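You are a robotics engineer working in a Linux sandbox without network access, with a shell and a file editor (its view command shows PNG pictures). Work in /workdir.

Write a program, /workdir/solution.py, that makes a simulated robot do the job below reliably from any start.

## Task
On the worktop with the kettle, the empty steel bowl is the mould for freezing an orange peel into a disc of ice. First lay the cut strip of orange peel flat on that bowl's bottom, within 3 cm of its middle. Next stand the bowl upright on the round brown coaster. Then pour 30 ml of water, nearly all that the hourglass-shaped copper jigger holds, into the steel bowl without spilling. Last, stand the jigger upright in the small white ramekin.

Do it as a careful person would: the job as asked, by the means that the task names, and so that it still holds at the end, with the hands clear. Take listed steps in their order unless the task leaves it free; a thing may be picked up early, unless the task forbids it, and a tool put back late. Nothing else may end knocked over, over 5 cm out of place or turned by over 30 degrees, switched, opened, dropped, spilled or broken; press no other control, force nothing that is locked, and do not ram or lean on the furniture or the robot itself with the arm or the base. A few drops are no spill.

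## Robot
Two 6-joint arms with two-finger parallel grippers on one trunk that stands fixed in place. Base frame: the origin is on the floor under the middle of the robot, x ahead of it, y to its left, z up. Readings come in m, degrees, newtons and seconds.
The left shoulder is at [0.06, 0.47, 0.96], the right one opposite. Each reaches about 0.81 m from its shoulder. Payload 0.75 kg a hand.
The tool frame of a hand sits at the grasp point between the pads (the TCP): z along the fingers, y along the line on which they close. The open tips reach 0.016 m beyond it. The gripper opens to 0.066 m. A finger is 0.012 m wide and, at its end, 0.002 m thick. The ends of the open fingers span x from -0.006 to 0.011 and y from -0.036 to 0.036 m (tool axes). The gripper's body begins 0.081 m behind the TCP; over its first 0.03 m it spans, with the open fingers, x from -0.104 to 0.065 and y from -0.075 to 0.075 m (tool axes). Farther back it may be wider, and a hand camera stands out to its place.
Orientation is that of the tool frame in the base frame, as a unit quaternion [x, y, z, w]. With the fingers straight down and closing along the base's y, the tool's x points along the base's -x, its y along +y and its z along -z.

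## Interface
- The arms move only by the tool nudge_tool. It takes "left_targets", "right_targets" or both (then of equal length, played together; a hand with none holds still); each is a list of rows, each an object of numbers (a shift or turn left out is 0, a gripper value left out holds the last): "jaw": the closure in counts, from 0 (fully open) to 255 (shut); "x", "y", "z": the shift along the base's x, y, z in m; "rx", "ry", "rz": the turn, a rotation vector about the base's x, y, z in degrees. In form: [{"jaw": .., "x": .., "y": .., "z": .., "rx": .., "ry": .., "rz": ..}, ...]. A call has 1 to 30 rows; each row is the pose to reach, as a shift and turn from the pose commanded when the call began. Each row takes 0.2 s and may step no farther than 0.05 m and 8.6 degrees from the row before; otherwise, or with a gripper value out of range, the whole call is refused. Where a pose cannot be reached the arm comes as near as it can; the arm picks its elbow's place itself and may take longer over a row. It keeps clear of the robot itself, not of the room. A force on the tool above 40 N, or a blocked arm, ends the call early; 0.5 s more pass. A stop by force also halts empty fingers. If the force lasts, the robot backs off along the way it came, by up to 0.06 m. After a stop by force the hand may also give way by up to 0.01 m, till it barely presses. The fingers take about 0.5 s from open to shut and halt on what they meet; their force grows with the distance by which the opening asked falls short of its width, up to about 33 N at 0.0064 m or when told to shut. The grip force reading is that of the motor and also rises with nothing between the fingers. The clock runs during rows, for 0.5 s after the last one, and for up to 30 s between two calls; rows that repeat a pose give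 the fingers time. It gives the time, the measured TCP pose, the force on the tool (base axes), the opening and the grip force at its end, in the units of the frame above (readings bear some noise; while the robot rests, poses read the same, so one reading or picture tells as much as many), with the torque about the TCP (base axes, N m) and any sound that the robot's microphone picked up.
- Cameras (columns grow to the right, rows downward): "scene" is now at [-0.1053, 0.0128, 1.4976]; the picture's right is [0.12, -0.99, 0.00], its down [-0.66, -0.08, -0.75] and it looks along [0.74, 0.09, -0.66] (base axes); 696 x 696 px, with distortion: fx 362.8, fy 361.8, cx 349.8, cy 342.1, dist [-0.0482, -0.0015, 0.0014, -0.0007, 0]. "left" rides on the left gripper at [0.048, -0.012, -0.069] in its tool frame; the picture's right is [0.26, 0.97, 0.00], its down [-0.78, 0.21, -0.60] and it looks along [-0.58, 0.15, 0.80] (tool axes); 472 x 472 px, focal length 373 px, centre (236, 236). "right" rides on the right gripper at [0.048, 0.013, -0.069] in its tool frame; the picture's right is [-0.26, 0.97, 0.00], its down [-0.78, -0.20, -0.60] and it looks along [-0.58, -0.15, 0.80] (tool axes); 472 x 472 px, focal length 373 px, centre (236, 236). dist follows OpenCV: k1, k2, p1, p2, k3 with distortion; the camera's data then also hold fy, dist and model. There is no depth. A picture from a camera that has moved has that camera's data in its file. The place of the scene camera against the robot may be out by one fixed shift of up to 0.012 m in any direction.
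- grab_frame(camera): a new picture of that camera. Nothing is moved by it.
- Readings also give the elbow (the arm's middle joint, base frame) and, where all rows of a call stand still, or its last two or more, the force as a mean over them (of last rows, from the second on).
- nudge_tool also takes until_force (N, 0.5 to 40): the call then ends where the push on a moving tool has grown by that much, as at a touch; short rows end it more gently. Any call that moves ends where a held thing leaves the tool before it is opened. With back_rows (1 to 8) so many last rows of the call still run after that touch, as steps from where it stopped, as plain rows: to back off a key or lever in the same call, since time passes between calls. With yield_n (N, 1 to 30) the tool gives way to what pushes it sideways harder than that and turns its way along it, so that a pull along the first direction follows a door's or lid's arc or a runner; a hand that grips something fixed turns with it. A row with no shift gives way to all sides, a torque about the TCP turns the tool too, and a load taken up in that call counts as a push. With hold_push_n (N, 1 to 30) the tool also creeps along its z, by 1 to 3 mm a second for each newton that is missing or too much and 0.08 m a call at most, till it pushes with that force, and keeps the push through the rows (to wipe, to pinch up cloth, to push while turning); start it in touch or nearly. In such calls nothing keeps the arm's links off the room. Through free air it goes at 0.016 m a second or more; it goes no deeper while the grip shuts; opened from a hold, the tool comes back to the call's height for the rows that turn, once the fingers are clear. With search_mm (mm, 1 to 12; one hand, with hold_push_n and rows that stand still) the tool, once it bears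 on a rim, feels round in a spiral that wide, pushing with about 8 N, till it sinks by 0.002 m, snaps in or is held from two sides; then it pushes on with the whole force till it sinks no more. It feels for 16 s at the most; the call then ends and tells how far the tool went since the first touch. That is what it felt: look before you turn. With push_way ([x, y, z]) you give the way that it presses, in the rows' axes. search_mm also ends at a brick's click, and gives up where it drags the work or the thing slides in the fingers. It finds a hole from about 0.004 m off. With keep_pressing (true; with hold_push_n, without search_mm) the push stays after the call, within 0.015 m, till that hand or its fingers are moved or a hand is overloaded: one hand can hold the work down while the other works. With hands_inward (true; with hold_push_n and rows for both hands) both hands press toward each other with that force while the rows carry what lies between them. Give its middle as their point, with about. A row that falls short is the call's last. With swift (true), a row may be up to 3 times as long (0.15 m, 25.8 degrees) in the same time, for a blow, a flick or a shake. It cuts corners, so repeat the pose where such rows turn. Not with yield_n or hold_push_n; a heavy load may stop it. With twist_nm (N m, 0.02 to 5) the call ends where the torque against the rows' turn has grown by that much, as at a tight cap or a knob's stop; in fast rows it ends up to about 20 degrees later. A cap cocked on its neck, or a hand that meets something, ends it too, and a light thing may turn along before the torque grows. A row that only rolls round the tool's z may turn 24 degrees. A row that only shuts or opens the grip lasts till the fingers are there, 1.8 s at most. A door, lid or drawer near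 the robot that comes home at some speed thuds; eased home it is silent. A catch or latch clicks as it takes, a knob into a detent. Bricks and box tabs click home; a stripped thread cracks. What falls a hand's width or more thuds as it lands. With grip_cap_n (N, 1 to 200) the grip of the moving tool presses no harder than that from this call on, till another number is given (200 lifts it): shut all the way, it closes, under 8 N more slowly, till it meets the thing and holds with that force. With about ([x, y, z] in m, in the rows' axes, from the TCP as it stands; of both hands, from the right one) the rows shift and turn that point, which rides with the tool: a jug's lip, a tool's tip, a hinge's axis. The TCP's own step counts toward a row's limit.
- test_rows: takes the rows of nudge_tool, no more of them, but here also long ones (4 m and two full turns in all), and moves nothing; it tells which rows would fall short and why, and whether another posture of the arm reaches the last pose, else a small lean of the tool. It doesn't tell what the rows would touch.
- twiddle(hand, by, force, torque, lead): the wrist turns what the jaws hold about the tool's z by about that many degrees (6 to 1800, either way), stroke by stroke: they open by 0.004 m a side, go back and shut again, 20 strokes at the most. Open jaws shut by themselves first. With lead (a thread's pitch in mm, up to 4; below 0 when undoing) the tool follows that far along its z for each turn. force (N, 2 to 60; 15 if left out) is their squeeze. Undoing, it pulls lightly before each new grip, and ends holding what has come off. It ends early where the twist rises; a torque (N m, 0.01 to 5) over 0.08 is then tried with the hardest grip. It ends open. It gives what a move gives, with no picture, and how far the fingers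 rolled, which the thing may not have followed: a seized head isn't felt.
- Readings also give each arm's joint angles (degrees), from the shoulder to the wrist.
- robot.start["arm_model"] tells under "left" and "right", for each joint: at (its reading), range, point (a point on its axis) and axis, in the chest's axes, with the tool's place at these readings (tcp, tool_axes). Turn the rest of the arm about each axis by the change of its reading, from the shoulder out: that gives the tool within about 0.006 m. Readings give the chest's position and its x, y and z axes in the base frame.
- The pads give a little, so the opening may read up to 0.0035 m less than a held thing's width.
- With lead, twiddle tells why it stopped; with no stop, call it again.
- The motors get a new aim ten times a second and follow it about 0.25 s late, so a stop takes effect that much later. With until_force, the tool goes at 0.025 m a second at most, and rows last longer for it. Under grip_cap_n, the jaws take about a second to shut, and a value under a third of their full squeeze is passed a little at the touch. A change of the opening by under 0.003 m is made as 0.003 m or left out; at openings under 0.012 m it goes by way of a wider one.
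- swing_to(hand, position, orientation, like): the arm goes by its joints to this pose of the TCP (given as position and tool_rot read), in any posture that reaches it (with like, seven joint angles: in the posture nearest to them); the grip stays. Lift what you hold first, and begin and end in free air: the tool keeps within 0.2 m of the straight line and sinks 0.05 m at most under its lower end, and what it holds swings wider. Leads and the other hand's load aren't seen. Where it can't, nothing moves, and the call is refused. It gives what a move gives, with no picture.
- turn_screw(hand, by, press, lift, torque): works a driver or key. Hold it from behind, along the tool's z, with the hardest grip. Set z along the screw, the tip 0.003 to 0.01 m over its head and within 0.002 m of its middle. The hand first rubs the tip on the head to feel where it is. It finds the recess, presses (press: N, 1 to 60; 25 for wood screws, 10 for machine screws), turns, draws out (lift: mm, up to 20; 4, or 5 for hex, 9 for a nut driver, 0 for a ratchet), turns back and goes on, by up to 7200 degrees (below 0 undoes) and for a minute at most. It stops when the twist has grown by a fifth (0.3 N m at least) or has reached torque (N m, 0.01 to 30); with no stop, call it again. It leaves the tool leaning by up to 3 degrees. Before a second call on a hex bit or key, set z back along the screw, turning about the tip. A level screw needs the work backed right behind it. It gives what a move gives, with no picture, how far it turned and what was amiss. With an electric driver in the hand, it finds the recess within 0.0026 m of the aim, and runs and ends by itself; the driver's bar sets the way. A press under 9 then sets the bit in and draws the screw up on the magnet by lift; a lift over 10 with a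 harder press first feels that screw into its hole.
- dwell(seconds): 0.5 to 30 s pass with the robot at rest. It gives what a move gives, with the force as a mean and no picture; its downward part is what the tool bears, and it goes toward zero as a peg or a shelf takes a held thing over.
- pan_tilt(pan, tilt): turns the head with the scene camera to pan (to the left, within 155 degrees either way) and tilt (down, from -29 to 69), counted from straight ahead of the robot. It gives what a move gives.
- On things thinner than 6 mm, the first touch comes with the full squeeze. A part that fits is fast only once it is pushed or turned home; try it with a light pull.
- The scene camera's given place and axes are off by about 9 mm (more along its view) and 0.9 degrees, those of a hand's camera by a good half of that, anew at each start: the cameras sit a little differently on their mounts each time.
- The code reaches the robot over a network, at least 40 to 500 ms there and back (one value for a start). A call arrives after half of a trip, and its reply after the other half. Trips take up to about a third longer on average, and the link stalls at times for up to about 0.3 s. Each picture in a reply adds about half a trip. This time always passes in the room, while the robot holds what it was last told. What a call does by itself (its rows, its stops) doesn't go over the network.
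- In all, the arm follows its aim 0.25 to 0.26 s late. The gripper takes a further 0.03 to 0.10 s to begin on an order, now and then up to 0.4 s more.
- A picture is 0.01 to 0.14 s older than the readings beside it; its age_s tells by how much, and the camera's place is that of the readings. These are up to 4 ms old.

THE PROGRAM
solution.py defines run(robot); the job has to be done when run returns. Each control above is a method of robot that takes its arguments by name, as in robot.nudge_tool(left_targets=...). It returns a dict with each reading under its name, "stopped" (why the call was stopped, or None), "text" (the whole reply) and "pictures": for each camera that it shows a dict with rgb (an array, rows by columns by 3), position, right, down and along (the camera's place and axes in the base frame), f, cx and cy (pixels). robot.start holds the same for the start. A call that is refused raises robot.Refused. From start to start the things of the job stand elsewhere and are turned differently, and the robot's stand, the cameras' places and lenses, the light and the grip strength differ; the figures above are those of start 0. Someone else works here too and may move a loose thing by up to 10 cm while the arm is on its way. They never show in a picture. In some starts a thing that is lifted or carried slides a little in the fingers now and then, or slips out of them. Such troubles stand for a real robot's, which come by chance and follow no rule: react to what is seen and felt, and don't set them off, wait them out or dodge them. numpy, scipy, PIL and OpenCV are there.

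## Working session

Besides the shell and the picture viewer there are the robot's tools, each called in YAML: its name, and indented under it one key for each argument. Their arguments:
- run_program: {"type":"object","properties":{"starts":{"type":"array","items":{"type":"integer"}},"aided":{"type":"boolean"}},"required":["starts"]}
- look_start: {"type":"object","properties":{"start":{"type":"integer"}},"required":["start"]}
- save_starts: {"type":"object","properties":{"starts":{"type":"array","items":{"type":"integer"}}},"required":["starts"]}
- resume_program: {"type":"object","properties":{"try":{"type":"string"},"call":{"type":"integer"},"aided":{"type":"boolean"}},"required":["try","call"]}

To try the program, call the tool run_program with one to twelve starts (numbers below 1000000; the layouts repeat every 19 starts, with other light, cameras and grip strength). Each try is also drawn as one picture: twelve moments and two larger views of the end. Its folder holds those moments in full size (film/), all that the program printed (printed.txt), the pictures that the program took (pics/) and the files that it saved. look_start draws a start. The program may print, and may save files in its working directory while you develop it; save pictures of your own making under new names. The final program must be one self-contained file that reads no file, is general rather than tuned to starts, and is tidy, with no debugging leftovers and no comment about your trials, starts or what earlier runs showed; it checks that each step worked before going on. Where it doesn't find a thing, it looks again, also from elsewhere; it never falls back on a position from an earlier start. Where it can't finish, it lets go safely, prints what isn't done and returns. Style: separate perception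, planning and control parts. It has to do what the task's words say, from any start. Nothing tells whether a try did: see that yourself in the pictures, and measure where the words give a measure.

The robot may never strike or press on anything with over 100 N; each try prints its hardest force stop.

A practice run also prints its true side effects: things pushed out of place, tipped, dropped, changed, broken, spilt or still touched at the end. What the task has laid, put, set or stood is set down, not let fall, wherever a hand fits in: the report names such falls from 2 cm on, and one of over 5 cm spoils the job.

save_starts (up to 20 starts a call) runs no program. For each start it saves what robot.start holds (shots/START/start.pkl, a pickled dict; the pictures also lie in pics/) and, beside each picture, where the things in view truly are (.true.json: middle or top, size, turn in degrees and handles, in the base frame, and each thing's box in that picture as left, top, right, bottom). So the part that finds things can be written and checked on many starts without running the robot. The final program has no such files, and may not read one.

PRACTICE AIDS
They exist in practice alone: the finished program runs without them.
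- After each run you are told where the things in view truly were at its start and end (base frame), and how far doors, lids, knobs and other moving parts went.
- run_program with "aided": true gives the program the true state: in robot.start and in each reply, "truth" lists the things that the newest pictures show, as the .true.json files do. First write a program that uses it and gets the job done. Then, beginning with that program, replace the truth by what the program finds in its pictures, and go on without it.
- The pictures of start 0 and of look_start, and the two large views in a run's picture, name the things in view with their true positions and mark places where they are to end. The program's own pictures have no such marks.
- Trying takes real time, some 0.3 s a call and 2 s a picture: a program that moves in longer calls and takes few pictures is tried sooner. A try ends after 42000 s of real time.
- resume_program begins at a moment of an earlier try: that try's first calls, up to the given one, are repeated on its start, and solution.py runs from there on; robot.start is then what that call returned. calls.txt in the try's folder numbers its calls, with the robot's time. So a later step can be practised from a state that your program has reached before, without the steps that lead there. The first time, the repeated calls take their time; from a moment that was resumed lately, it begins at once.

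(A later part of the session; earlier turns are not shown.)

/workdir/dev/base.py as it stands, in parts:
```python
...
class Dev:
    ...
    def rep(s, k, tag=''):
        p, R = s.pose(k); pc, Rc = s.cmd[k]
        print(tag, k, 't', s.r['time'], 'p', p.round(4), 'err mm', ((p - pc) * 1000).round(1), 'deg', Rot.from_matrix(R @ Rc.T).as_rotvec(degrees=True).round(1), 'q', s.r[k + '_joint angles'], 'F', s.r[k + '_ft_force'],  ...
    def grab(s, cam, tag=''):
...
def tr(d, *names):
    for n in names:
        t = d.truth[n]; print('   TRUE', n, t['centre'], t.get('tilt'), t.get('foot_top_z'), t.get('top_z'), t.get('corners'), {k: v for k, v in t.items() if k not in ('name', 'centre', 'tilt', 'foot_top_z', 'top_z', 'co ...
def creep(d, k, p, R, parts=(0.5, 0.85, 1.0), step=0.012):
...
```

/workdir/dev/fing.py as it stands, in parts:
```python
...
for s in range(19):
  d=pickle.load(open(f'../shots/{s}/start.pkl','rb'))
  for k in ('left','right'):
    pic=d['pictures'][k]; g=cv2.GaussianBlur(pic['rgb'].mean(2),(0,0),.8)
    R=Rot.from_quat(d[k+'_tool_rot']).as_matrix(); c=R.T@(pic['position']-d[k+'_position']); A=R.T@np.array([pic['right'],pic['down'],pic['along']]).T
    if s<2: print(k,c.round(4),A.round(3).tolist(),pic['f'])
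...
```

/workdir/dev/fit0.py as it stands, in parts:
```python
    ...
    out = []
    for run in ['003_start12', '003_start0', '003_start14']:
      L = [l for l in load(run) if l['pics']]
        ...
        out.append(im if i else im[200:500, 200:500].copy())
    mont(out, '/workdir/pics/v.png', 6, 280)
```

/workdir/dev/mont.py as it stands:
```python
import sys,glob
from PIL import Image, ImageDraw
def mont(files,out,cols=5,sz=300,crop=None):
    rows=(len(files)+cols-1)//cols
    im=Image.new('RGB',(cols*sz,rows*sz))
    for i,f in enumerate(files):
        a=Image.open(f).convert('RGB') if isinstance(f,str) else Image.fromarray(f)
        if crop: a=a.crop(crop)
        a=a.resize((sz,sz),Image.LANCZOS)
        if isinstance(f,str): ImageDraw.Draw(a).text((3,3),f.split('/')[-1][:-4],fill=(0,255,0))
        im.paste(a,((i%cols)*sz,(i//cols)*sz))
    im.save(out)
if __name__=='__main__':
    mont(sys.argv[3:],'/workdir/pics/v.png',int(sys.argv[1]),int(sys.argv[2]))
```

```bash
mkdir -p /workdir/src && cd /workdir/src && cat > a_head.py <<'E'
"""Peel into the steel bowl, bowl onto the coaster, 30 ml from the jigger into the bowl, jigger into the ramekin.

The left hand moves the peel and the bowl, the right hand works the jigger.  Lengths are in m, angles in
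degrees, positions in the base frame, unless a name or a docstring says otherwise.

Parts:  geometry -> perception (Picture, Shape, World) -> planning (Kinematics, Room, plan_*)
        -> control (Arm) -> the job (Job).
"""
import itertools
from collections import namedtuple

import cv2
import numpy as np
from scipy.ndimage import map_coordinates, maximum_filter
from scipy.optimize import least_squares
from scipy.spatial.transform import Rotation

TOP = 0.91              # height of the worktop
UP = np.array([0.0, 0.0, 1.0])
OPEN = 0.066            # widest opening of a gripper
TIP = 0.016             # the fingertips reach this far beyond the TCP


class Trouble(Exception):
    """A step cannot be finished."""


# ======================================================================================================
# Geometry
# ======================================================================================================

def unit(v):
    v = np.asarray(v, float)
    return v / np.maximum(np.linalg.norm(v, axis=-1, keepdims=True), 1e-12)


def turn(rotvec):
    """Rotation matrix of a rotation vector in degrees."""
    return Rotation.from_rotvec(rotvec, degrees=True).as_matrix()


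def rotvec(matrix):
    return Rotation.from_matrix(matrix).as_rotvec(degrees=True)


def heading(v):
    return np.degrees(np.arctan2(v[1], v[0]))


def level(azimuth):
    """Level unit vector with that heading."""
    return np.array([np.cos(np.radians(azimuth)), np.sin(np.radians(azimuth)), 0.0])


def at_height(point, z):
    return np.array([point[0], point[1], z])


def gap(a, b):
    """Level distance of two points."""
    return float(np.hypot(a[0] - b[0], a[1] - b[1]))


def angle_between(a, b):
    return float(np.degrees(np.arccos(np.clip(unit(a) @ unit(b), -1, 1))))


def aligning(a, b):
    """The smallest rotation that takes direction a to direction b."""
    return turn(unit(np.cross(a, b)) * angle_between(a, b))


def pointing(azimuth, pitch):
    """Tool axes with the fingers along `azimuth`, `pitch` below level, and closing level."""
    return turn(UP * azimuth) @ turn([0, 90 + pitch, 0])


class Pose(namedtuple("Pose", "p R")):
    """A place p and axes R (as columns)."""

    def __matmul__(self, other):
        return Pose(self.p + self.R @ other.p, self.R @ other.R)

    def inverse(self):
        return Pose(-self.R.T @ self.p, self.R.T)

    def to_outer(self, points):
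        return np.asarray(points) @ self.R.T + self.p

    def to_inner(self, points):
        return (np.asarray(points) - self.p) @ self.R

    def shifted(self, by):
        return Pose(self.p + by, self.R)

    def towards(self, other, part):
        return Pose(self.p + (other.p - self.p) * part, turn(rotvec(other.R @ self.R.T) * part) @ self.R)

    def apart(self, other):
        """Distance and angle to another pose."""
        return np.linalg.norm(other.p - self.p), np.linalg.norm(rotvec(other.R @ self.R.T))


def standing(foot):
    return Pose(np.asarray(foot, float), np.eye(3))


E
cat > b_see.py <<'E'
# ======================================================================================================
# Perception: pictures and the shapes in them
# ======================================================================================================

class Lens:
    """Maps between camera axes (right, down, along) and pixels."""

    def __init__(self, data):
        self.focal = np.array([data["f"], data.get("fy", data["f"])])
        self.centre = np.array([data["cx"], data["cy"]]) - 0.5
        self.dist = np.asarray(data.get("dist", np.zeros(5)), float)

    def pixels(self, points):
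        depth = np.maximum(points[..., 2], 1e-3)
        x, y = np.clip(points[..., 0] / depth, -2, 2), np.clip(points[..., 1] / depth, -2, 2)
        if self.dist.any():
            k1, k2, p1, p2, k3 = self.dist
            r2 = np.minimum(x * x + y * y, 2.5)
            gain = 1 + r2 * (k1 + r2 * (k2 + r2 * k3))
            x, y = (x * gain + 2 * p1 * x * y + p2 * (r2 + 2 * x * x),
                    y * gain + p1 * (r2 + 2 * y * y) + 2 * p2 * x * y)
        return np.stack([x, y], -1) * self.focal + self.centre

    def rays(self, pixels):
        flat = (np.asarray(pixels, float).reshape(-1, 1, 2) - self.centre) / self.focal
        flat = cv2.undistortPoints(flat, np.eye(3), self.dist)[:, 0]
        return unit(np.column_stack([flat, np.ones(len(flat))]))


def band(x, low, high, soft):
    """1 between low and high, falling to 0 over `soft` outside."""
    return np.clip(np.minimum(x - low, high - x) / soft + 1, 0, 1)


class Picture:
    """One camera picture as white-balanced log channels, with the camera's best known pose."""

    def __init__(self, data):
        self.lens = Lens(data)
        self.camera = Pose(np.asarray(data["position"], float), Rotation.from_matrix(
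            np.column_stack([data["right"], data["down"], data["along"]])).as_matrix())
        self.rgb = np.asarray(data["rgb"])
        log = np.log(cv2.GaussianBlur(self.rgb.astype(np.float32), (0, 0), 0.7) + 10)
        channels = np.dstack([log.mean(2), log[..., 0] - log[..., 1], log[..., 1] - log[..., 2]])
        pale = np.hypot(channels[..., 1], channels[..., 2]) < 0.4
        pale &= channels[..., 0] >= np.percentile(channels[..., 0][pale], 75)
        self.channels = channels - np.median(channels[pale], axis=0)
        self.hidden = np.zeros(self.rgb.shape[:2], np.uint8)
        self.materials = self._materials()
        self._edge_maps = {}

    def _materials(self):
        light, red, yellow = cv2.split(cv2.GaussianBlur(self.channels, (0, 0), 0.8))
        chroma, hue = np.hypot(red, yellow), np.degrees(np.arctan2(yellow, red))
        return {
            "peel": band(chroma, 0.36, 3, 0.12) * band(hue, 69, 95, 4) * band(light, -1.5, 1, 0.2),
            "cork": band(chroma, 0.26, 0.65, 0.12) * band(hue, 47, 64, 8) * band(light, -1.2, 0, 0.3),
            "copper": band(chroma, 0.18, 0.7, 0.1) * band(hue, 15, 42, 8),
            "fruit": band(chroma, 0.75, 3, 0.15) * band(hue, 35, 66, 4) * band(light, -1.3, 1, 0.2),
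            "steel": band(chroma, 0, 0.25, 0.15) * band(light, -4, -0.4, 0.25),
            "china": band(chroma, 0, 0.09, 0.06) * band(light, -0.6, 0.15, 0.2),
            "black": band(chroma, 0, 0.25, 0.15) * band(light, -4, -1.1, 0.3),
        }

    def project(self, points):
        return self.lens.pixels(self.camera.to_inner(points))

    def on_level(self, pixels, z):
        """Where the rays through these pixels meet the level plane at height z."""
        rays = self.lens.rays(pixels) @ self.camera.R.T
        return self.camera.p + rays * ((z - self.camera.p[2]) / np.minimum(rays[:, 2:], -1e-3))

    def pixels_per_metre(self, point):
        return self.lens.focal[0] / max(self.camera.to_inner(point)[2], 0.03)

    def hide(self, pixels, margin):
        """Marks the convex hull of these pixels as covered by something else."""
        hull = cv2.convexHull(np.round(pixels).astype(np.int32))
        cv2.fillConvexPoly(self.hidden, hull, 1)
        cv2.polylines(self.hidden, [hull], True, 1, int(2 * margin + 1))

    def look_up(self, image, pixels):
        """Values of an image of any size at these pixels of the picture."""
        zoom = image.shape[1] / self.rgb.shape[1]
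        at = ((pixels + 0.5) * zoom).astype(int)
        return image[np.clip(at[..., 1], 0, image.shape[0] - 1), np.clip(at[..., 0], 0, image.shape[1] - 1)]

    def shows(self, pixels):
        inside = ((pixels > 2) & (pixels < np.array(self.rgb.shape[1::-1]) - 3)).all(-1)
        return inside & (self.look_up(self.hidden, pixels) == 0)

    def edge_map(self, zoom, weights, faint):
        """Edge directions as doubled-angle vectors, of length near 1 where the contrast is over `faint`."""
        key = (round(zoom, 1), weights, faint)
        if key not in self._edge_maps:
            small = cv2.resize(self.channels * np.float32(weights), None, fx=key[0], fy=key[0],
                               interpolation=cv2.INTER_AREA)
            gx, gy = (cv2.Sobel(small, cv2.CV_32F, dx, 1 - dx) / 4 for dx in (1, 0))
            xx, yy, xy = (gx * gx).sum(2), (gy * gy).sum(2), (gx * gy).sum(2)
            doubled = np.dstack([xx - yy, 2 * xy]) / (xx + yy + faint ** 2)[..., None]
            self._edge_maps[key] = cv2.GaussianBlur(doubled, (0, 0), 0.9)
        return self._edge_maps[key]

    def edges_near(self, pixels, normals, reach, weights, faint):
        """Offset along each normal to the clearest edge within `reach` pixels, and whether there is one."""
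        steps = np.arange(-reach - 1.0, reach + 1.01, 0.5)
        sideways = np.linspace(-1, 1, 5) * (1.5 + reach / 6)
        tangents = normals[:, ::-1] * [-1, 1]
        at = (pixels[:, None, None] + steps[:, None, None] * normals[:, None, None]
              + sideways[:, None] * tangents[:, None, None])
        strength = 0
        for channel, weight in enumerate(weights):
            if weight:
                profile = map_coordinates(self.channels[..., channel], [at[..., 1], at[..., 0]],
                                          order=1, mode="nearest").mean(2)
                strength = strength + (weight * (profile[:, 4:] - profile[:, :-4])) ** 2
        strength, steps = np.sqrt(strength), steps[2:-2]
        peak = (strength[:, 1:-1] >= strength[:, :-2]) & (strength[:, 1:-1] > strength[:, 2:])
        merit = peak * np.sqrt(strength[:, 1:-1]) * np.exp(-0.5 * (steps[1:-1] / reach) ** 2)
        best, rows = merit.argmax(1) + 1, np.arange(len(pixels))
        before, here, after = (strength[rows, best + k] for k in (-1, 0, 1))
        offsets = steps[best] + 0.25 * (after - before) / np.maximum(2 * here - before - after, 1e-6)
        return offsets, (merit.max(1) > 0) & (here > faint) & (np.abs(offsets) <= reach)


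class Shape:
    """A thing that is round about its own z axis, with its origin in the middle of its foot.

    profile: (height, radius) from foot to top.  rings: (height, radius) of circles that show as edges.
    sides: height ranges whose outline shows as an edge.  probes: (height, radius) of circles on which
    `material` is seen.  weights: of the picture's channels for its edges.  grain: step of a search.
    """

    def __init__(self, profile, rings, sides, probes, material, weights, faint, grain):
        self.heights, self.radii = np.array(profile).T
        self.rings, self.sides, self.probes = rings, sides, probes
        self.material, self.weights, self.faint, self.grain = material, weights, faint, grain
        self.height, self.radius = self.heights[-1], self.radii.max()

    def radius_at(self, height):
        return np.interp(height, self.heights, self.radii)

    @staticmethod
    def circle(height, radius, count):
        angles = np.linspace(0, 2 * np.pi, count, endpoint=False)
        return np.column_stack([radius * np.cos(angles), radius * np.sin(angles), np.full(count, height)])

    def surface(self, count=12):
        return np.vstack([self.circle(h, r, count) for h, r in zip(self.heights, self.radii)])

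    def _unhidden(self, points, eye):
        way = unit(eye - points)[:, None] * np.linspace(0.004, 0.13, 33)[:, None] + points[:, None]
        within = np.hypot(way[..., 0], way[..., 1]) < self.radius_at(way[..., 2]) - 0.0008
        return ~(within & (way[..., 2] > 0) & (way[..., 2] < self.height)).any(1)

    def outline(self, eye, spacing):
        """Points and tangents of the edges that are seen from `eye`, all in the thing's own frame."""
        points, tangents = [], []
        for height, radius in self.rings:
            ring = self.circle(height, radius, int(2 * np.pi * radius / spacing))
            points.append(ring)
            tangents.append(np.cross(UP, ring) / radius)
        for (low, high), side in itertools.product(self.sides, (-1, 1)):
            h = np.arange(low, high, spacing * 0.6)
            r = self.radius_at(h)
            slope = (self.radius_at(h + 1e-4) - r) / 1e-4
            cosine = (r - slope * (h - eye[2])) / np.hypot(*eye[:2])
            angle = np.arctan2(eye[1], eye[0]) + side * np.arccos(np.clip(cosine, -1, 1))
            x, y, real = np.cos(angle), np.sin(angle), np.abs(cosine) < 0.95
            points.append(np.column_stack([r * x, r * y, h])[real])
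            tangents.append(unit(np.column_stack([slope * x, slope * y, np.ones(len(h))]))[real])
        points, tangents = np.vstack(points), np.vstack(tangents)
        seen = self._unhidden(points, eye)
        return points[seen], tangents[seen]

    def probe_points(self):
        return np.vstack([self.circle(h, r, 12) for h, r in self.probes])


SHAPES = {
    "bowl": Shape([(0, 0.045), (0.008, 0.062), (0.022, 0.074), (0.04, 0.079), (0.055, 0.081)],
                  rings=[(0.055, 0.081)], sides=[], probes=[(0.055, 0.072), (0.055, 0.045)],
                  material="steel", weights=(1, 0, 0), faint=0.09, grain=0.005),
    "coaster": Shape([(0, 0.05), (0.006, 0.05)], rings=[(0.004, 0.05)], sides=[],
                     probes=[(0.006, 0.042), (0.006, 0.022)],
                     material="cork", weights=(0.4, 2, 2), faint=0.15, grain=0.004),
    "ramekin": Shape([(0, 0.040), (0.04, 0.043), (0.046, 0.0445)],
                     rings=[(0.046, 0.0405), (0.045, 0.0445), (0.001, 0.040)], sides=[(0.006, 0.04)],
                     probes=[(0.046, 0.03), (0.02, 0.035)],
                     material="china", weights=(1, 0, 0), faint=0.03, grain=0.003),
    "jigger": Shape([(0, 0.020), (0.047, 0.012), (0.051, 0.012), (0.121, 0.0222)],
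                    rings=[(0.121, 0.0222), (0, 0.020)], sides=[(0.003, 0.044), (0.054, 0.119)],
                    probes=[(0.012, 0.013), (0.03, 0.01), (0.065, 0.01), (0.085, 0.012)],
                    material="copper", weights=(0.6, 2, 2), faint=0.12, grain=0.003),
}

Sighting = namedtuple("Sighting", "pose middle covariance quality share")


def projected_edges(picture, points, tangents):
    pixels = picture.project(points)
    along = unit(picture.project(points + 0.0005 * tangents) - pixels)
    return pixels, along[..., ::-1] * [1, -1]


def material_share(picture, shape, points):
    pixels = picture.project(points)
    shown = picture.shows(pixels)
    share = (picture.look_up(picture.materials[shape.material], pixels) * shown).sum(-1)
    return np.minimum(1, 1.6 * share / np.maximum(shown.sum(-1), 3))


def likely_feet(picture, shape, foot, reach, lifts, count):
    """The places within `reach` of `foot` at which the standing shape matches best, as (merit, foot)."""
    points, tangents = shape.outline(picture.camera.p - foot, 0.2 * shape.radius)
    axis = np.arange(-reach, reach + 1e-6, shape.grain)
    feet = foot + np.stack(np.meshgrid(axis, axis, lifts, indexing="ij"), -1)
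    colour = material_share(picture, shape, feet[..., None, :] + shape.probe_points()[::2])
    hopeful = colour > 0.4
    if not hopeful.any():
        return []
    pixels, normals = projected_edges(picture, feet[hopeful][:, None] + points, tangents)
    zoom = np.clip(1.6 / (shape.grain * picture.pixels_per_metre(foot)), 0.1, 1)
    edges = picture.look_up(picture.edge_map(zoom, shape.weights, shape.faint), pixels)
    x, y = normals[..., 0], normals[..., 1]
    shown = picture.shows(pixels)
    agreement = ((edges[..., 0] * (x * x - y * y) + edges[..., 1] * 2 * x * y) * shown).sum(1)
    merit = np.zeros(colour.shape)
    merit[hopeful] = colour[hopeful] * agreement / (shown.sum(1) + 0.2 * len(points))
    peaks = (merit == maximum_filter(merit, (5, 5, 2 * len(lifts)))) & (merit > 0.08)
    return sorted(zip(merit[peaks], feet[peaks]), key=lambda pair: -pair[0])[:count]


def fit_shape(picture, shape, start, slack, reach):
    """Moves the shape from pose `start` onto the picture's edges that lie within `reach` (m) of its own.

    slack: how far it may shift (3 values) and tilt (2 values, about its own x and y).  The Sighting tells
    the pose, the middle of the edges with its covariance, how well they match and what share is in view.
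    """
    def moved(change):
        change = change * slack
        pivot = UP * shape.height / 2
        tilt = start.R @ turn([change[3], change[4], 0])
        return Pose(start.to_outer(pivot) + change[:3] - tilt @ pivot, tilt)

    slack, change = np.asarray(slack, float), np.zeros(5)
    scale = picture.pixels_per_metre(start.to_outer(UP * shape.height / 2))
    fine = max(2.0, 0.0012 * scale)
    for window in np.geomspace(max(reach * scale, 1.5 * fine), fine, 5):
        pose = moved(change)
        points, tangents = shape.outline(pose.to_inner(picture.camera.p), max(0.06 * shape.radius, 2.5 / scale))
        pixels, normals = projected_edges(picture, pose.to_outer(points), tangents @ pose.R.T)
        shown = picture.shows(pixels)
        offsets, found = picture.edges_near(pixels, normals, window, shape.weights, shape.faint)
        used = shown & found
        if used.sum() < 12:
            return None
        targets = (pixels + normals * offsets[:, None])[used]
        noise = max(0.3 * window, 0.6)

        def misses(trial):
            return ((picture.project(moved(trial).to_outer(points[used])) - targets) * normals[used]).sum(1)

        for _ in range(3):
            miss = misses(change)
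            slopes = np.column_stack([(misses(change + 1e-3 * e) - miss) / 1e-3 for e in np.eye(5)])
            trust = min(1, 16 / len(points)) / noise ** 2 / (1 + (miss / noise) ** 2)
            stiffness = (slopes.T * trust) @ slopes + np.eye(5)
            change = change - np.linalg.solve(stiffness, (slopes.T * trust) @ miss + change)
    pose = moved(change)
    matched = np.exp(-0.5 * (misses(change) / (0.5 * fine)) ** 2).sum() / shown.sum()
    quality = matched * material_share(picture, shape, pose.to_outer(shape.probe_points()))
    covariance = (np.linalg.inv(stiffness) * np.outer(slack, slack))[:3, :3]
    return Sighting(pose, points[used, 2].mean(), covariance, float(quality), shown.mean())


def find_shape(picture, shape, feet, reach, lifts=(0.0,)):
    """The best Sighting of the standing shape within `reach` of any of `feet`, or None."""
    guesses = [guess for foot in feet for guess in likely_feet(picture, shape, foot, reach, lifts, 3)]
    best, best_merit = None, 0
    for merit, foot in sorted(guesses, key=lambda pair: -pair[0])[:3]:
        seen = fit_shape(picture, shape, standing(foot), [0.03, 0.03, 0.02, 1.5, 1.5], 1.3 * shape.grain)
        if seen and merit * seen.quality > best_merit:
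            best, best_merit = seen, merit * seen.quality
    return best and (best, best_merit)


def straight_edges(picture):
    """Long straight edges as normals of their planes through the camera, mid rays and lengths in pixels."""
    grey = cv2.cvtColor(picture.rgb, cv2.COLOR_RGB2GRAY)
    grey = np.clip(grey * (200 / max(np.percentile(grey, 85), 40)), 0, 255).astype(np.uint8)
    found = cv2.createLineSegmentDetector().detect(grey)[0]
    ends = np.zeros((0, 2, 2)) if found is None else found.reshape(-1, 2, 2).astype(float)
    lengths = np.linalg.norm(ends[:, 0] - ends[:, 1], axis=1)
    keep = (lengths > 25) & picture.shows(ends.mean(1))
    keep &= picture.shows(0.85 * ends + 0.15 * ends[:, ::-1]).all(1)
    if not keep.any():
        return np.zeros((0, 3)), np.zeros((0, 3)), np.zeros(0)
    first, last = picture.lens.rays(ends[keep, 0]), picture.lens.rays(ends[keep, 1])
    return unit(np.cross(first, last)), unit(first + last), lengths[keep]


E
cd ../dev; cat > lib.py <<'E'
import sys, os, pickle, glob, json, time
for _f in sorted(glob.glob('/workdir/src/[a-f]_*.py')): exec(compile(open(_f).read(), _f, 'exec'))
from mont import mont
NAMES = {'bowl': 'steel cube bowl', 'coaster': 'coaster', 'ramekin': 'ramekin', 'jigger': 'tall copper jigger', 'peel': 'orange peel'}
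def load(run): return pickle.load(open(f'/workdir/runs/{run}/log.pkl', 'rb'))['log']
def read_pose(r, k): return Pose(np.array(r[k + '_position']), Rotation.from_quat(r[k + '_tool_rot']).as_matrix())
def draw(im, pic, shape, pose, col=(0, 255, 0), z=1):
    pts, _ = shape.outline(pose.to_inner(pic.camera.p), 0.1 * shape.radius)
    for u in pic.project(pose.to_outer(pts)):
        if np.abs(u).max() < 5000: cv2.circle(im, tuple((((u + .5) * z - .5) * 16).astype(int)), 14, col, -1, cv2.LINE_AA, 4)
E
cat > t1.py <<'E'
from lib import *
# finger outline fit over all starts
data=[]
for s in range(19):
  d=pickle.load(open(f'../shots/{s}/start.pkl','rb'))
  for k in ('left','right'):
    pic=Picture(d['pictures'][k]); pic.camera=read_pose(d,k).inverse()@pic.camera
    data.append((pic,k,s))
def segs(m,w=0.066):
    xa,xb,x1,y1,x2,ya=m; P=[];T=[]
    for sg in(-1,1):
        A0=np.array([xa,sg*(w/2+ya),TIP]);Ai=np.array([xa,sg*w/2,TIP]);B0=np.array([xb,sg*w/2,TIP]);A1=np.array([x1,sg*(w/2+y1),-0.01]);B1=np.array([x2,sg*w/2,-0.04])
        for a,b,n in((A0,A1,10),(Ai,B0,8),(B0,B1,14)):
            t=np.linspace(.12,.88,n)[:,None];P.append(a+(b-a)*t);T.append(np.tile(unit(b-a),(n,1)))
    return np.vstack(P),np.vstack(T)
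m=np.array([0.008,-0.005,0.016,0.012,-0.015,0.001]); sh=np.zeros((len(data),3))
for i,(pic,k,s) in enumerate(data):
    P,T=segs(m); g=np.stack(np.meshgrid(*[np.arange(-.012,.0121,.001)]*2,np.arange(-.012,.0121,.002)),-1).reshape(-1,3)
    u,n=projected_edges(pic,P+g[:,None],T); e=pic.look_up(pic.edge_map(.3,(1,0,0),.3),u); x,y=n[...,0],n[...,1]
    sh[i]=g[(e[...,0]*(x*x-y*y)+e[...,1]*2*x*y).sum(1).argmax()]
for win in (14,10,8,5,3,3):
    obs=[]
    for i,(pic,k,s) in enumerate(data):
        P,T=segs(m);u,n=projected_edges(pic,P+sh[i],T);o,f=pic.edges_near(u,n,win,(1,0,0),.3);obs.append((u+n*o[:,None],n,f&pic.shows(u)))
    def res(x):
        P,T=segs(x[:6]);S=x[6:].reshape(-1,3)
        return np.concatenate([((d[0].project(P+S[i])-obs[i][0])*obs[i][1]).sum(1)*obs[i][2] for i,d in enumerate(data)]+[S.mean(0)/1e-4])
    r=least_squares(res,np.r_[m,sh.ravel()],loss='cauchy',f_scale=win/4,x_scale=1e-3,max_nfev=12);m=r.x[:6];sh=r.x[6:].reshape(-1,3)
    print(win,m.round(4),np.median(np.abs(r.fun)),sh.std(0).round(4))
print((sh*1000).round(1)[:12])
E
python3 t1.py
```

```text
14 [ 0.0078 -0.0027  0.0132  0.0085 -0.0142 -0.0017] 0.5312009438335732 [0.0045 0.0034 0.0055]
10 [ 0.0082 -0.0017  0.0135  0.0109 -0.0134 -0.0004] 0.6458362987491824 [0.0046 0.0034 0.0059]
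8 [ 0.008  -0.0017  0.0132  0.0118 -0.0137  0.0003] 0.5410085232015995 [0.0047 0.0034 0.0059]
5 [ 0.0076 -0.0018  0.0128  0.0128 -0.0141  0.0014] 0.3727539780666751 [0.0047 0.0035 0.006 ]
3 [ 0.0074 -0.0019  0.0126  0.0133 -0.0142  0.0018] 0.19884930509022533 [0.0047 0.0035 0.006 ]
3 [ 0.0074 -0.0019  0.0127  0.0132 -0.0142  0.0019] 0.17534062802378053 [0.0047 0.0035 0.006 ]
[[ -0.6   1.7   1.6]
 [  2.3  -9.5   2.7]
 [  0.    2.7   6.5]
 [  0.5   0.2   0.3]
 [  2.5  -4.1  -1.6]
 [  1.9  -0.7  -5.7]
 [ -2.4   0.2   4.7]
 [  3.1   0.9   1.2]
 [-11.5   2.3   9.8]
 [  6.    5.8  -3. ]
 [  2.7   6.5   4.8]
 [-12.3   0.1  16.4]]
```

```bash
cd /workdir/src && cat >> b_see.py <<'E'
def finger_corners(width, side):
    """Corners of one finger in the tool frame: four at its tip, then four at its root."""
    inner = side * width / 2
    tip = [(x, inner + side * t, TIP) for x in (0.0075, -0.002) for t in (0, 0.002)]
    root = [(0.0205, inner, -0.05), (0.0205, inner + side * 0.0305, -0.05),
            (-0.0164, inner, -0.05), (-0.0164, inner + side * 0.0305, -0.05)]
    return np.array(tip + root)


def locate_fingers(picture, width):
    """Shift by which the fingers lie off their place, for a picture posed in the tool frame, or None."""
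    points, tangents = [], []
    for side in (-1, 1):
        corner = finger_corners(width, side)
        for a, b, end, count in ((1, 5, 0.35, 10), (0, 2, 0.88, 6), (2, 6, 0.75, 14)):
            part = np.linspace(0.12 * end, end, count)[:, None]
            points.append(corner[a] + (corner[b] - corner[a]) * part)
            tangents.append(np.tile(unit(corner[b] - corner[a]), (count, 1)))
    points, tangents = np.vstack(points), np.vstack(tangents)
    across = np.arange(-0.016, 0.0161, 0.001)
    grid = np.stack(np.meshgrid(across, across, np.arange(-0.027, 0.0271, 0.003)), -1).reshape(-1, 3)
    grid = grid @ picture.camera.R.T
    pixels, normals = projected_edges(picture, points + grid[:, None], tangents)
    edges = picture.look_up(picture.edge_map(0.3, (1, 0, 0), 0.3), pixels)
    x, y = normals[..., 0], normals[..., 1]
    shift = grid[(edges[..., 0] * (x * x - y * y) + edges[..., 1] * 2 * x * y).sum(1).argmax()]
    for window in (9, 5, 3):
        pixels, normals = projected_edges(picture, points + shift, tangents)
        offsets, found = picture.edges_near(pixels, normals, window, (1, 0, 0), 0.3)
        targets = pixels + normals * offsets[:, None]
        fit = least_squares(lambda s: ((picture.project(points + s) - targets) * normals).sum(1) * found,
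                            shift, loss="cauchy", f_scale=window / 4, x_scale=1e-3)
        shift = fit.x
    return shift if np.mean(found & (np.abs(fit.fun) < 1.2)) > 0.55 else None


def hide_fingers(picture, mount, width):
    """mount: the camera's pose in the tool frame."""
    for side in (-1, 1):
        picture.hide(picture.lens.pixels(mount.to_inner(finger_corners(width, side))), 6)


E
cd ../dev; cat > t2.py <<'E'
from lib import *
def lines_res(R, nrm, mid, ln, ax):
    return (nrm @ R.T * np.eye(3)[ax]).sum(1) / np.sqrt(1 - ((mid @ R.T * np.eye(3)[ax]).sum(1)) ** 2)
out=[]; D={}
for run in sys.argv[1:]:
    L=[l for l in load(run) if l['pics']]; shift={}
    for i,l in enumerate(L):
        k,data=list(l['pics'].items())[0]; pic=Picture(data); t0=time.time()
        if k!='scene':
            tool=read_pose(l['r'],k); mount=tool.inverse()@pic.camera
            if k not in shift:
                c=pic.camera; pic.camera=mount; shift[k]=locate_fingers(pic,l['r'][k+'_width']); print('shift',k,shift[k].round(4))
            mount=mount.shifted(-shift[k]); pic.camera=tool@mount; hide_fingers(pic,mount,l['r'][k+'_width'])
        elif i: continue
        cam0=pic.camera; nrm,mid,ln=straight_edges(pic)
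        x=np.zeros(6)
        def cam(x): return (Pose(tool.p+x[:3],turn(x[3:])@tool.R)@mount) if k!='scene' else Pose(cam0.p+x[:3],turn(x[3:])@cam0.R)
        for it in range(3):
            obs={}
            for n,sh in SHAPES.items():
                foot=at_height(l['truth'][NAMES[n]]['centre'],l['truth'][NAMES[n]]['foot_top_z'][0])
                u=pic.project(foot+UP*sh.height)
                if not((u>-30)&(u<pic.rgb.shape[0]+30)).all(): continue
                r=find_shape(pic,sh,[foot],0.05 if it==0 else 0.015,(-.02,-.01,0,.01,.02) if it==0 else (0,))
                if r and r[1]>0.15 and r[0].share>.4:
                    s=r[0]; X=pic.camera.to_inner(s.pose.to_outer(UP*s.middle)); C=pic.camera.R.T@s.covariance@pic.camera.R+np.outer(X,X)*.01**2+np.eye(3)*.0007**2
                    obs[n]=(foot+UP*s.middle,X,np.linalg.cholesky(np.linalg.inv(C)).T,s,r[1])
            E=np.abs(np.stack([lines_res(pic.camera.R,nrm,mid,ln,np.full(len(ln),a)) for a in range(3)],1)); ax=E.argmin(1); ok=E.min(1)<(.08,.03,.02)[it]
            def res(x):
                c=cam(x); e=lines_res(c.R,nrm[ok],mid[ok],ln[ok],ax[ok])/(0.004+0.35/ln[ok])
                return np.concatenate([x[:3]/.02,x[3:]/5,np.sign(e)*np.sqrt(np.log1p(e*e))]+[W@(c.to_inner(P)-X) for P,X,W,_,_ in obs.values()])
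            r=least_squares(res,x,x_scale=[.01]*3+[1]*3); x=r.x; pic.camera=cam(x)
        sd=np.sqrt(np.diag(np.linalg.inv(r.jac.T@r.jac)))
        if k!='scene':
            print(i,k[0],'base mm',(x[:3]*1000).round(0),'tool mm',(x[:3]@tool.R*1000).round(0),'deg',(x[3:]@tool.R).round(1),'sd',(sd[:3].max()*1000).round(0),sd[3:].max().round(1),ok.sum(),{n[0]:(round(o[4],2),round(float(np.linalg.norm(o[1])/np.linalg.norm(pic.camera.to_inner(o[0]))),3)) for n,o in obs.items()}.__repr__().replace('np.float64',''))
            D.setdefault((run,k),[]).append((l['r'][k+'_joint angles'],x,r.jac.T@r.jac,tool.p,tool.R))
        im=pic.rgb.copy(); im[pic.hidden>0]//=2
        for n,o in obs.items(): draw(im,pic,SHAPES[n],o[3].pose)
        out.append(im)
mont(out[:20],'/workdir/pics/v.png',5,330); pickle.dump(D,open('D.pkl','wb'))
E
time python3 t2.py 003_start12
```

```text
shift left [0.0015 0.0049 0.001 ]
1 l base mm [-6. -7. -3.] tool mm [ 0. -9.  3.] deg [ 1.  -2.7  2. ] sd 5.0 1.0 15 {'c': ((0.63), 1.005), 'r': ((0.45), 0.989)}
2 l base mm [-13.  -8.  -8.] tool mm [12. -9.  8.] deg [ 1.7 -2.8  2. ] sd 9.0 2.1 10 {'c': ((0.6), 1.0)}
3 l base mm [-3. -4. -1.] tool mm [-0. -5.  1.] deg [ 1.8 -2.1  2.3] sd 4.0 1.0 6 {'c': ((0.62), 1.002), 'r': ((0.43), 0.984)}
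4 l base mm [-7. -9. -6.] tool mm [ -1. -11.   6.] deg [-0.3 -3.   1.5] sd 3.0 0.6 11 {'c': ((0.6), 1.008), 'r': ((0.45), 0.984)}
5 l base mm [ -3. -12.   1.] tool mm [  2. -13.  -1.] deg [1.7 0.2 0. ] sd 11.0 3.6 3 {'c': ((0.63), 1.0)}
6 l base mm [-3. -6.  1.] tool mm [-2. -7. -0.] deg [ 1.6 -2.2  1.1] sd 2.0 0.3 17 {'c': ((0.59), 1.003), 'r': ((0.47), 0.983)}
7 l base mm [-0. -6.  7.] tool mm [-1. -6. -7.] deg [ 1.8 -0.2  1.1] sd 3.0 0.9 10 {'b': ((0.61), 1.0)}
8 l base mm [-1. -1.  4.] tool mm [-0. -1. -4.] deg [ 0.2 -2.4  1.8] sd 2.0 0.4 7 {'b': ((0.56), 1.003), 'r': ((0.43), 0.977)}
9 l base mm [-5. -7. -3.] tool mm [ 0. -9.  3.] deg [ 1.2 -2.5  1.9] sd 3.0 0.6 12 {'c': ((0.63), 1.006), 'r': ((0.45), 0.992)}
10 l base mm [-2. -5. -0.] tool mm [-4. -4.  0.] deg [-0.  -3.   1.9] sd 2.0 0.3 14 {'c': ((0.63), 1.002), 'r': ((0.47), 0.984)}
11 l base mm [ 1. -4.  7.] tool mm [-3. -3. -7.] deg [ 2.5 -1.1  1.9] sd 3.0 0.4 15 {'c': ((0.64), 0.993), 'r': ((0.4), 0.99)}
shift right [-0.0007 -0.      0.0064]
12 r base mm [ 3. -2.  0.] tool mm [-1. -3. -0.] deg [ 1.3  1.  -4.2] sd 3.0 0.4 13 {'c': ((0.63), 0.995), 'r': ((0.43), 0.984)}
13 r base mm [ 1. -0. -0.] tool mm [-0. -0.  0.] deg [ 1.7  0.8 -4.1] sd 2.0 0.3 10 {'c': ((0.63), 0.995), 'r': ((0.45), 0.979), 'j': ((0.17), 1.005)}
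14 r base mm [ 1. -1. -1.] tool mm [ 0. -1.  1.] deg [ 1.7  0.8 -4.1] sd 2.0 0.3 9 {'c': ((0.63), 0.995), 'r': ((0.42), 0.979), 'j': ((0.17), 1.003)}
15 r base mm [ 2. -2. -1.] tool mm [-0. -3.  1.] deg [ 2.1  0.6 -5.4] sd 2.0 0.3 19 {'r': ((0.44), 0.976), 'j': ((0.27), 1.017)}
16 r base mm [ 4. -1. -1.] tool mm [-1. -3.  2.] deg [ 1.7  0.9 -6. ] sd 2.0 0.3 48 {'r': ((0.37), 0.965), 'j': ((0.41), 1.022)}
17 r base mm [ 5. -0. -1.] tool mm [-3. -4.  3.] deg [ 1.5  0.6 -6.2] sd 2.0 0.2 70 {'r': ((0.36), 0.964), 'j': ((0.42), 1.021)}
18 r base mm [ 2. -2.  1.] tool mm [-1. -3. -0.] deg [ 1.7  0.3 -6.2] sd 2.0 0.2 80 {'b': ((0.33), 1.01), 'c': ((0.63), 0.997), 'r': ((0.15), 0.972), 'j': ((0.45), 1.004)}
19 r base mm [ 2. -1. -1.] tool mm [-0. -2.  1.] deg [ 2.   0.7 -4.8] sd 2.0 0.3 34 {'b': ((0.47), 1.0), 'c': ((0.63), 0.998), 'r': ((0.45), 0.968), 'j': ((0.28), 1.016)}
real	0m10.540s
user	0m9.934s
sys	0m0.573s
```

View /workdir/pics/v.png

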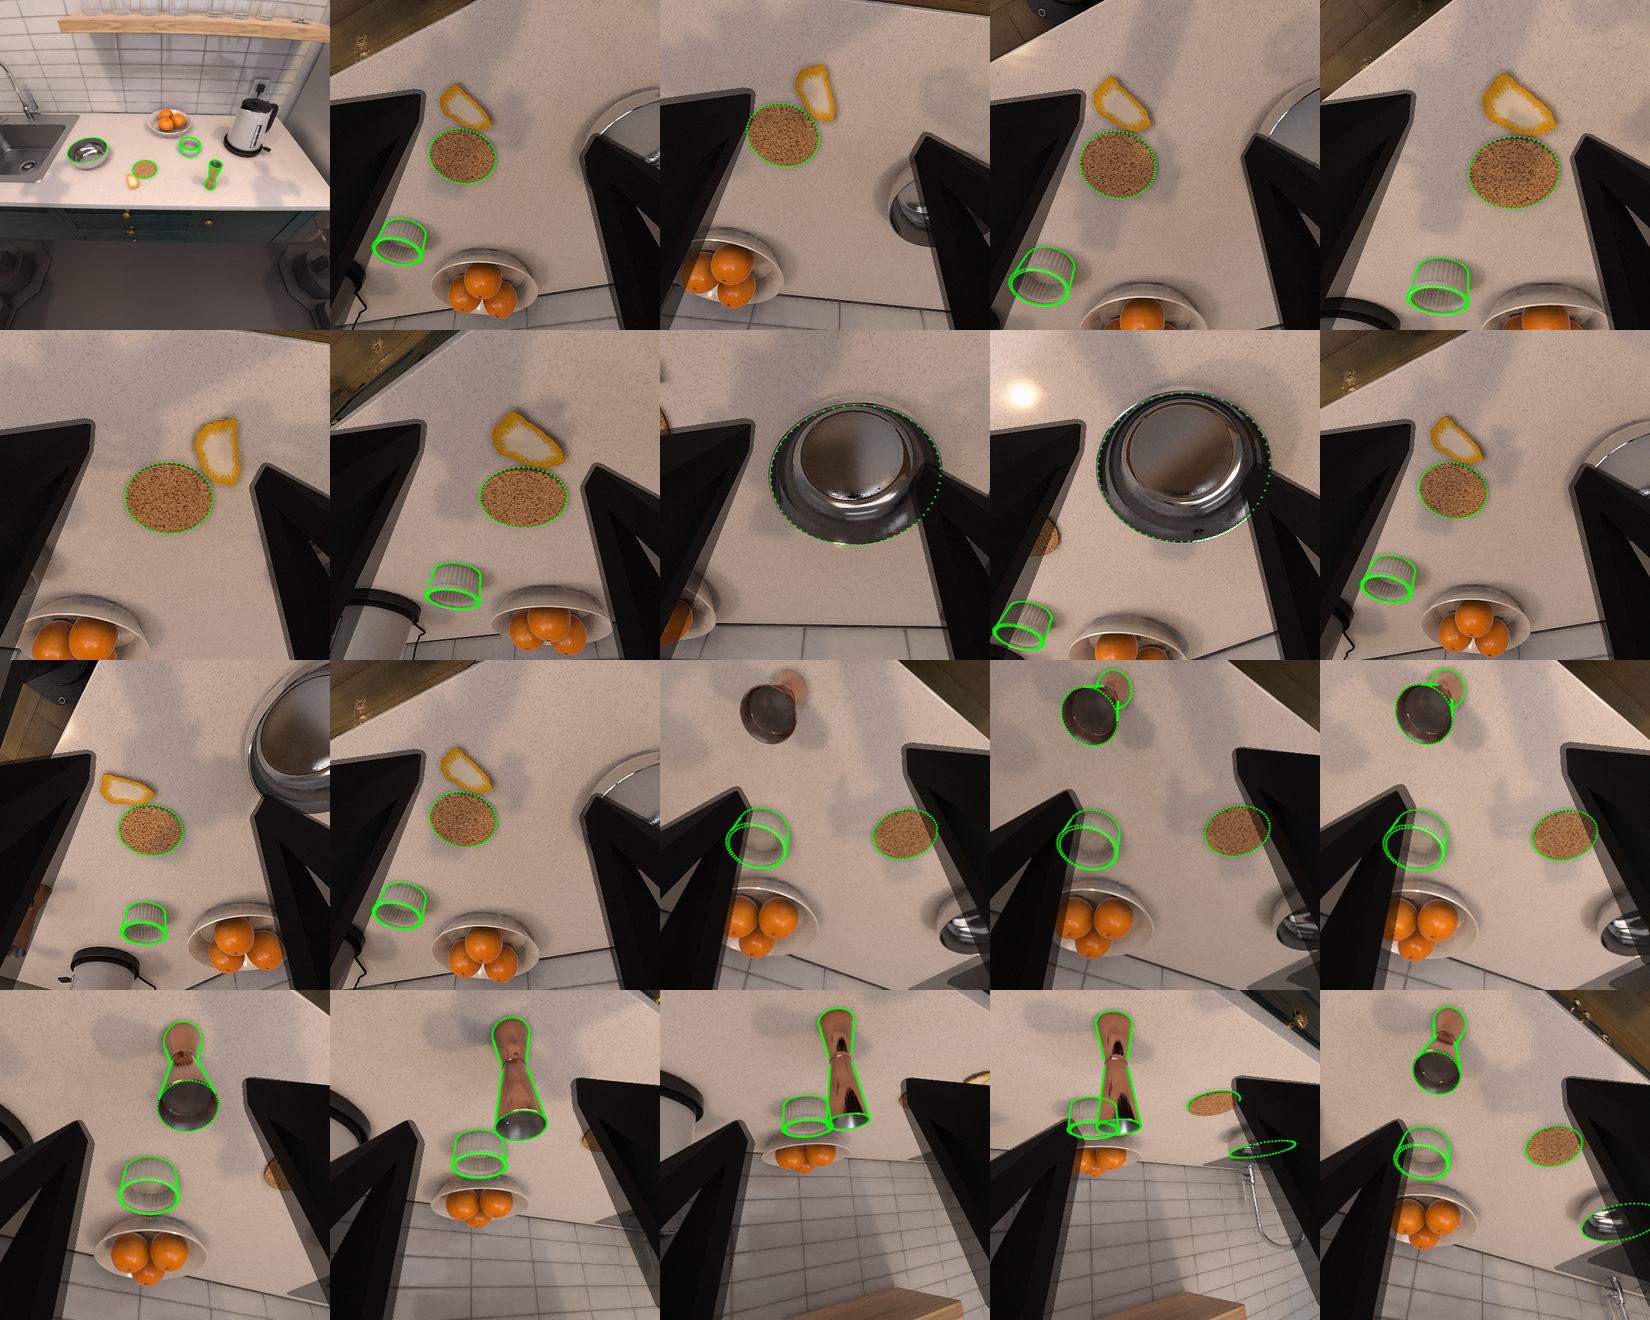

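```bash
cd /workdir/dev; cat > t3.py <<'E'
from lib import *
def mk(n,m):
    if n=='jigger':
        rf,rw,hw,rt=m
        return Shape([(0,rf),(hw-.002,rw),(hw+.002,rw),(.121,rt)],[(.121,rt),(0,rf)],[(.003,.043),(.054,.119)],SHAPES[n].probes,'copper',(.6,2,2),.12,.003)
    ri,rf,rs,ho,hf=m
    return Shape([(0,rf),(.04,rs),(.046,.0448)],[(.046,ri),(ho,.0448),(hf,rf)],[(.006,.038)],SHAPES[n].probes,'china',(1,0,0),.03,.003)
for n,m in (('jigger',[.0195,.012,.049,.022]),('ramekin',[.0405,.04,.043,.045,.001])):
    m=np.array(m); V=[]
    for run in ['003_start12','003_start0','003_start14','006_start12','006_start15','006_start18']:
        for l in [l for l in load(run) if l['pics']]:
            k,data=list(l['pics'].items())[0]
            if k=='scene' or l['r'][k+'_width']<.06: continue
            pic=Picture(data); tool=read_pose(l['r'],k); hide_fingers(pic,tool.inverse()@pic.camera,.06)
            foot=at_height(l['truth'][NAMES[n]]['centre'],.91); u=pic.project(foot+UP*.04)
            if not((u>0)&(u<472)).all() or pic.pixels_per_metre(foot)<1000: continue
            r=find_shape(pic,SHAPES[n],[foot],.05,(-.02,-.01,0,.01,.02))
            if r and r[1]>.25 and r[0].share>.85: V.append([pic,r[0].pose])
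    for it in range(4):
        sh=mk(n,m); A=[];b=[]
        for v in V:
            pic=v[0]; s=fit_shape(pic,sh,v[1],[.03,.03,.03,5,5],.002); v[1]=pose=s.pose
            eye=pose.to_inner(pic.camera.p); P,T=sh.outline(eye,.002); u,nn=projected_edges(pic,pose.to_outer(P),T@pose.R.T)
            o,f=pic.edges_near(u,nn,3,sh.weights,sh.faint); w=f*pic.shows(u)/np.sqrt(1+o*o)
            Jm=[]
            for e in np.eye(len(m)):
                s2=mk(n,m+e*1e-5); s2._unhidden=lambda p,e:np.ones(len(p),bool); s1=mk(n,m); s1._unhidden=s2._unhidden
                P1,_=s1.outline(eye,.002); P2,_=s2.outline(eye,.002)
                if len(P1)!=len(P2): Jm=None; break
                idx=np.linalg.norm(P[:,None]-P1,axis=2).argmin(1); Jm.append(((pic.project(pose.to_outer(P2[idx]))-u)*nn).sum(1)/1e-5)
            if Jm is None: continue
            Jp=[((pic.project(pose.to_outer(P)+e*1e-5)-u)*nn).sum(1)/1e-5 for e in np.eye(3)]+[((pic.project(pose.to_outer(P@turn(e*.01).T))-u)*nn).sum(1)/.01 for e in np.eye(3)[:2]]
            Jm=np.array(Jm).T*w[:,None]; Jp=np.array(Jp).T*w[:,None]; Q=np.eye(len(w))-Jp@np.linalg.pinv(Jp); A.append(Q@Jm); b.append(Q@(o*w))
        m=m+np.linalg.lstsq(np.vstack(A),np.concatenate(b),rcond=None)[0]; print(n,len(A),m.round(5))
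E
python3 t3.py
```

```text
jigger 16 [0.01942 0.01104 0.04896 0.02213]
jigger 16 [0.01944 0.01077 0.04876 0.02236]
jigger 16 [0.01946 0.01069 0.04874 0.02246]
jigger 16 [0.01946 0.01068 0.04875 0.02249]
ramekin 3 [0.04079 0.0407  0.04375 0.04502 0.00028]
ramekin 3 [ 4.099e-02  4.109e-02  4.425e-02  4.516e-02 -7.000e-05]
ramekin 3 [ 0.04098  0.04126  0.04443  0.04531 -0.00012]
ramekin 3 [ 0.0409   0.0414   0.04453  0.04551 -0.     ]
```

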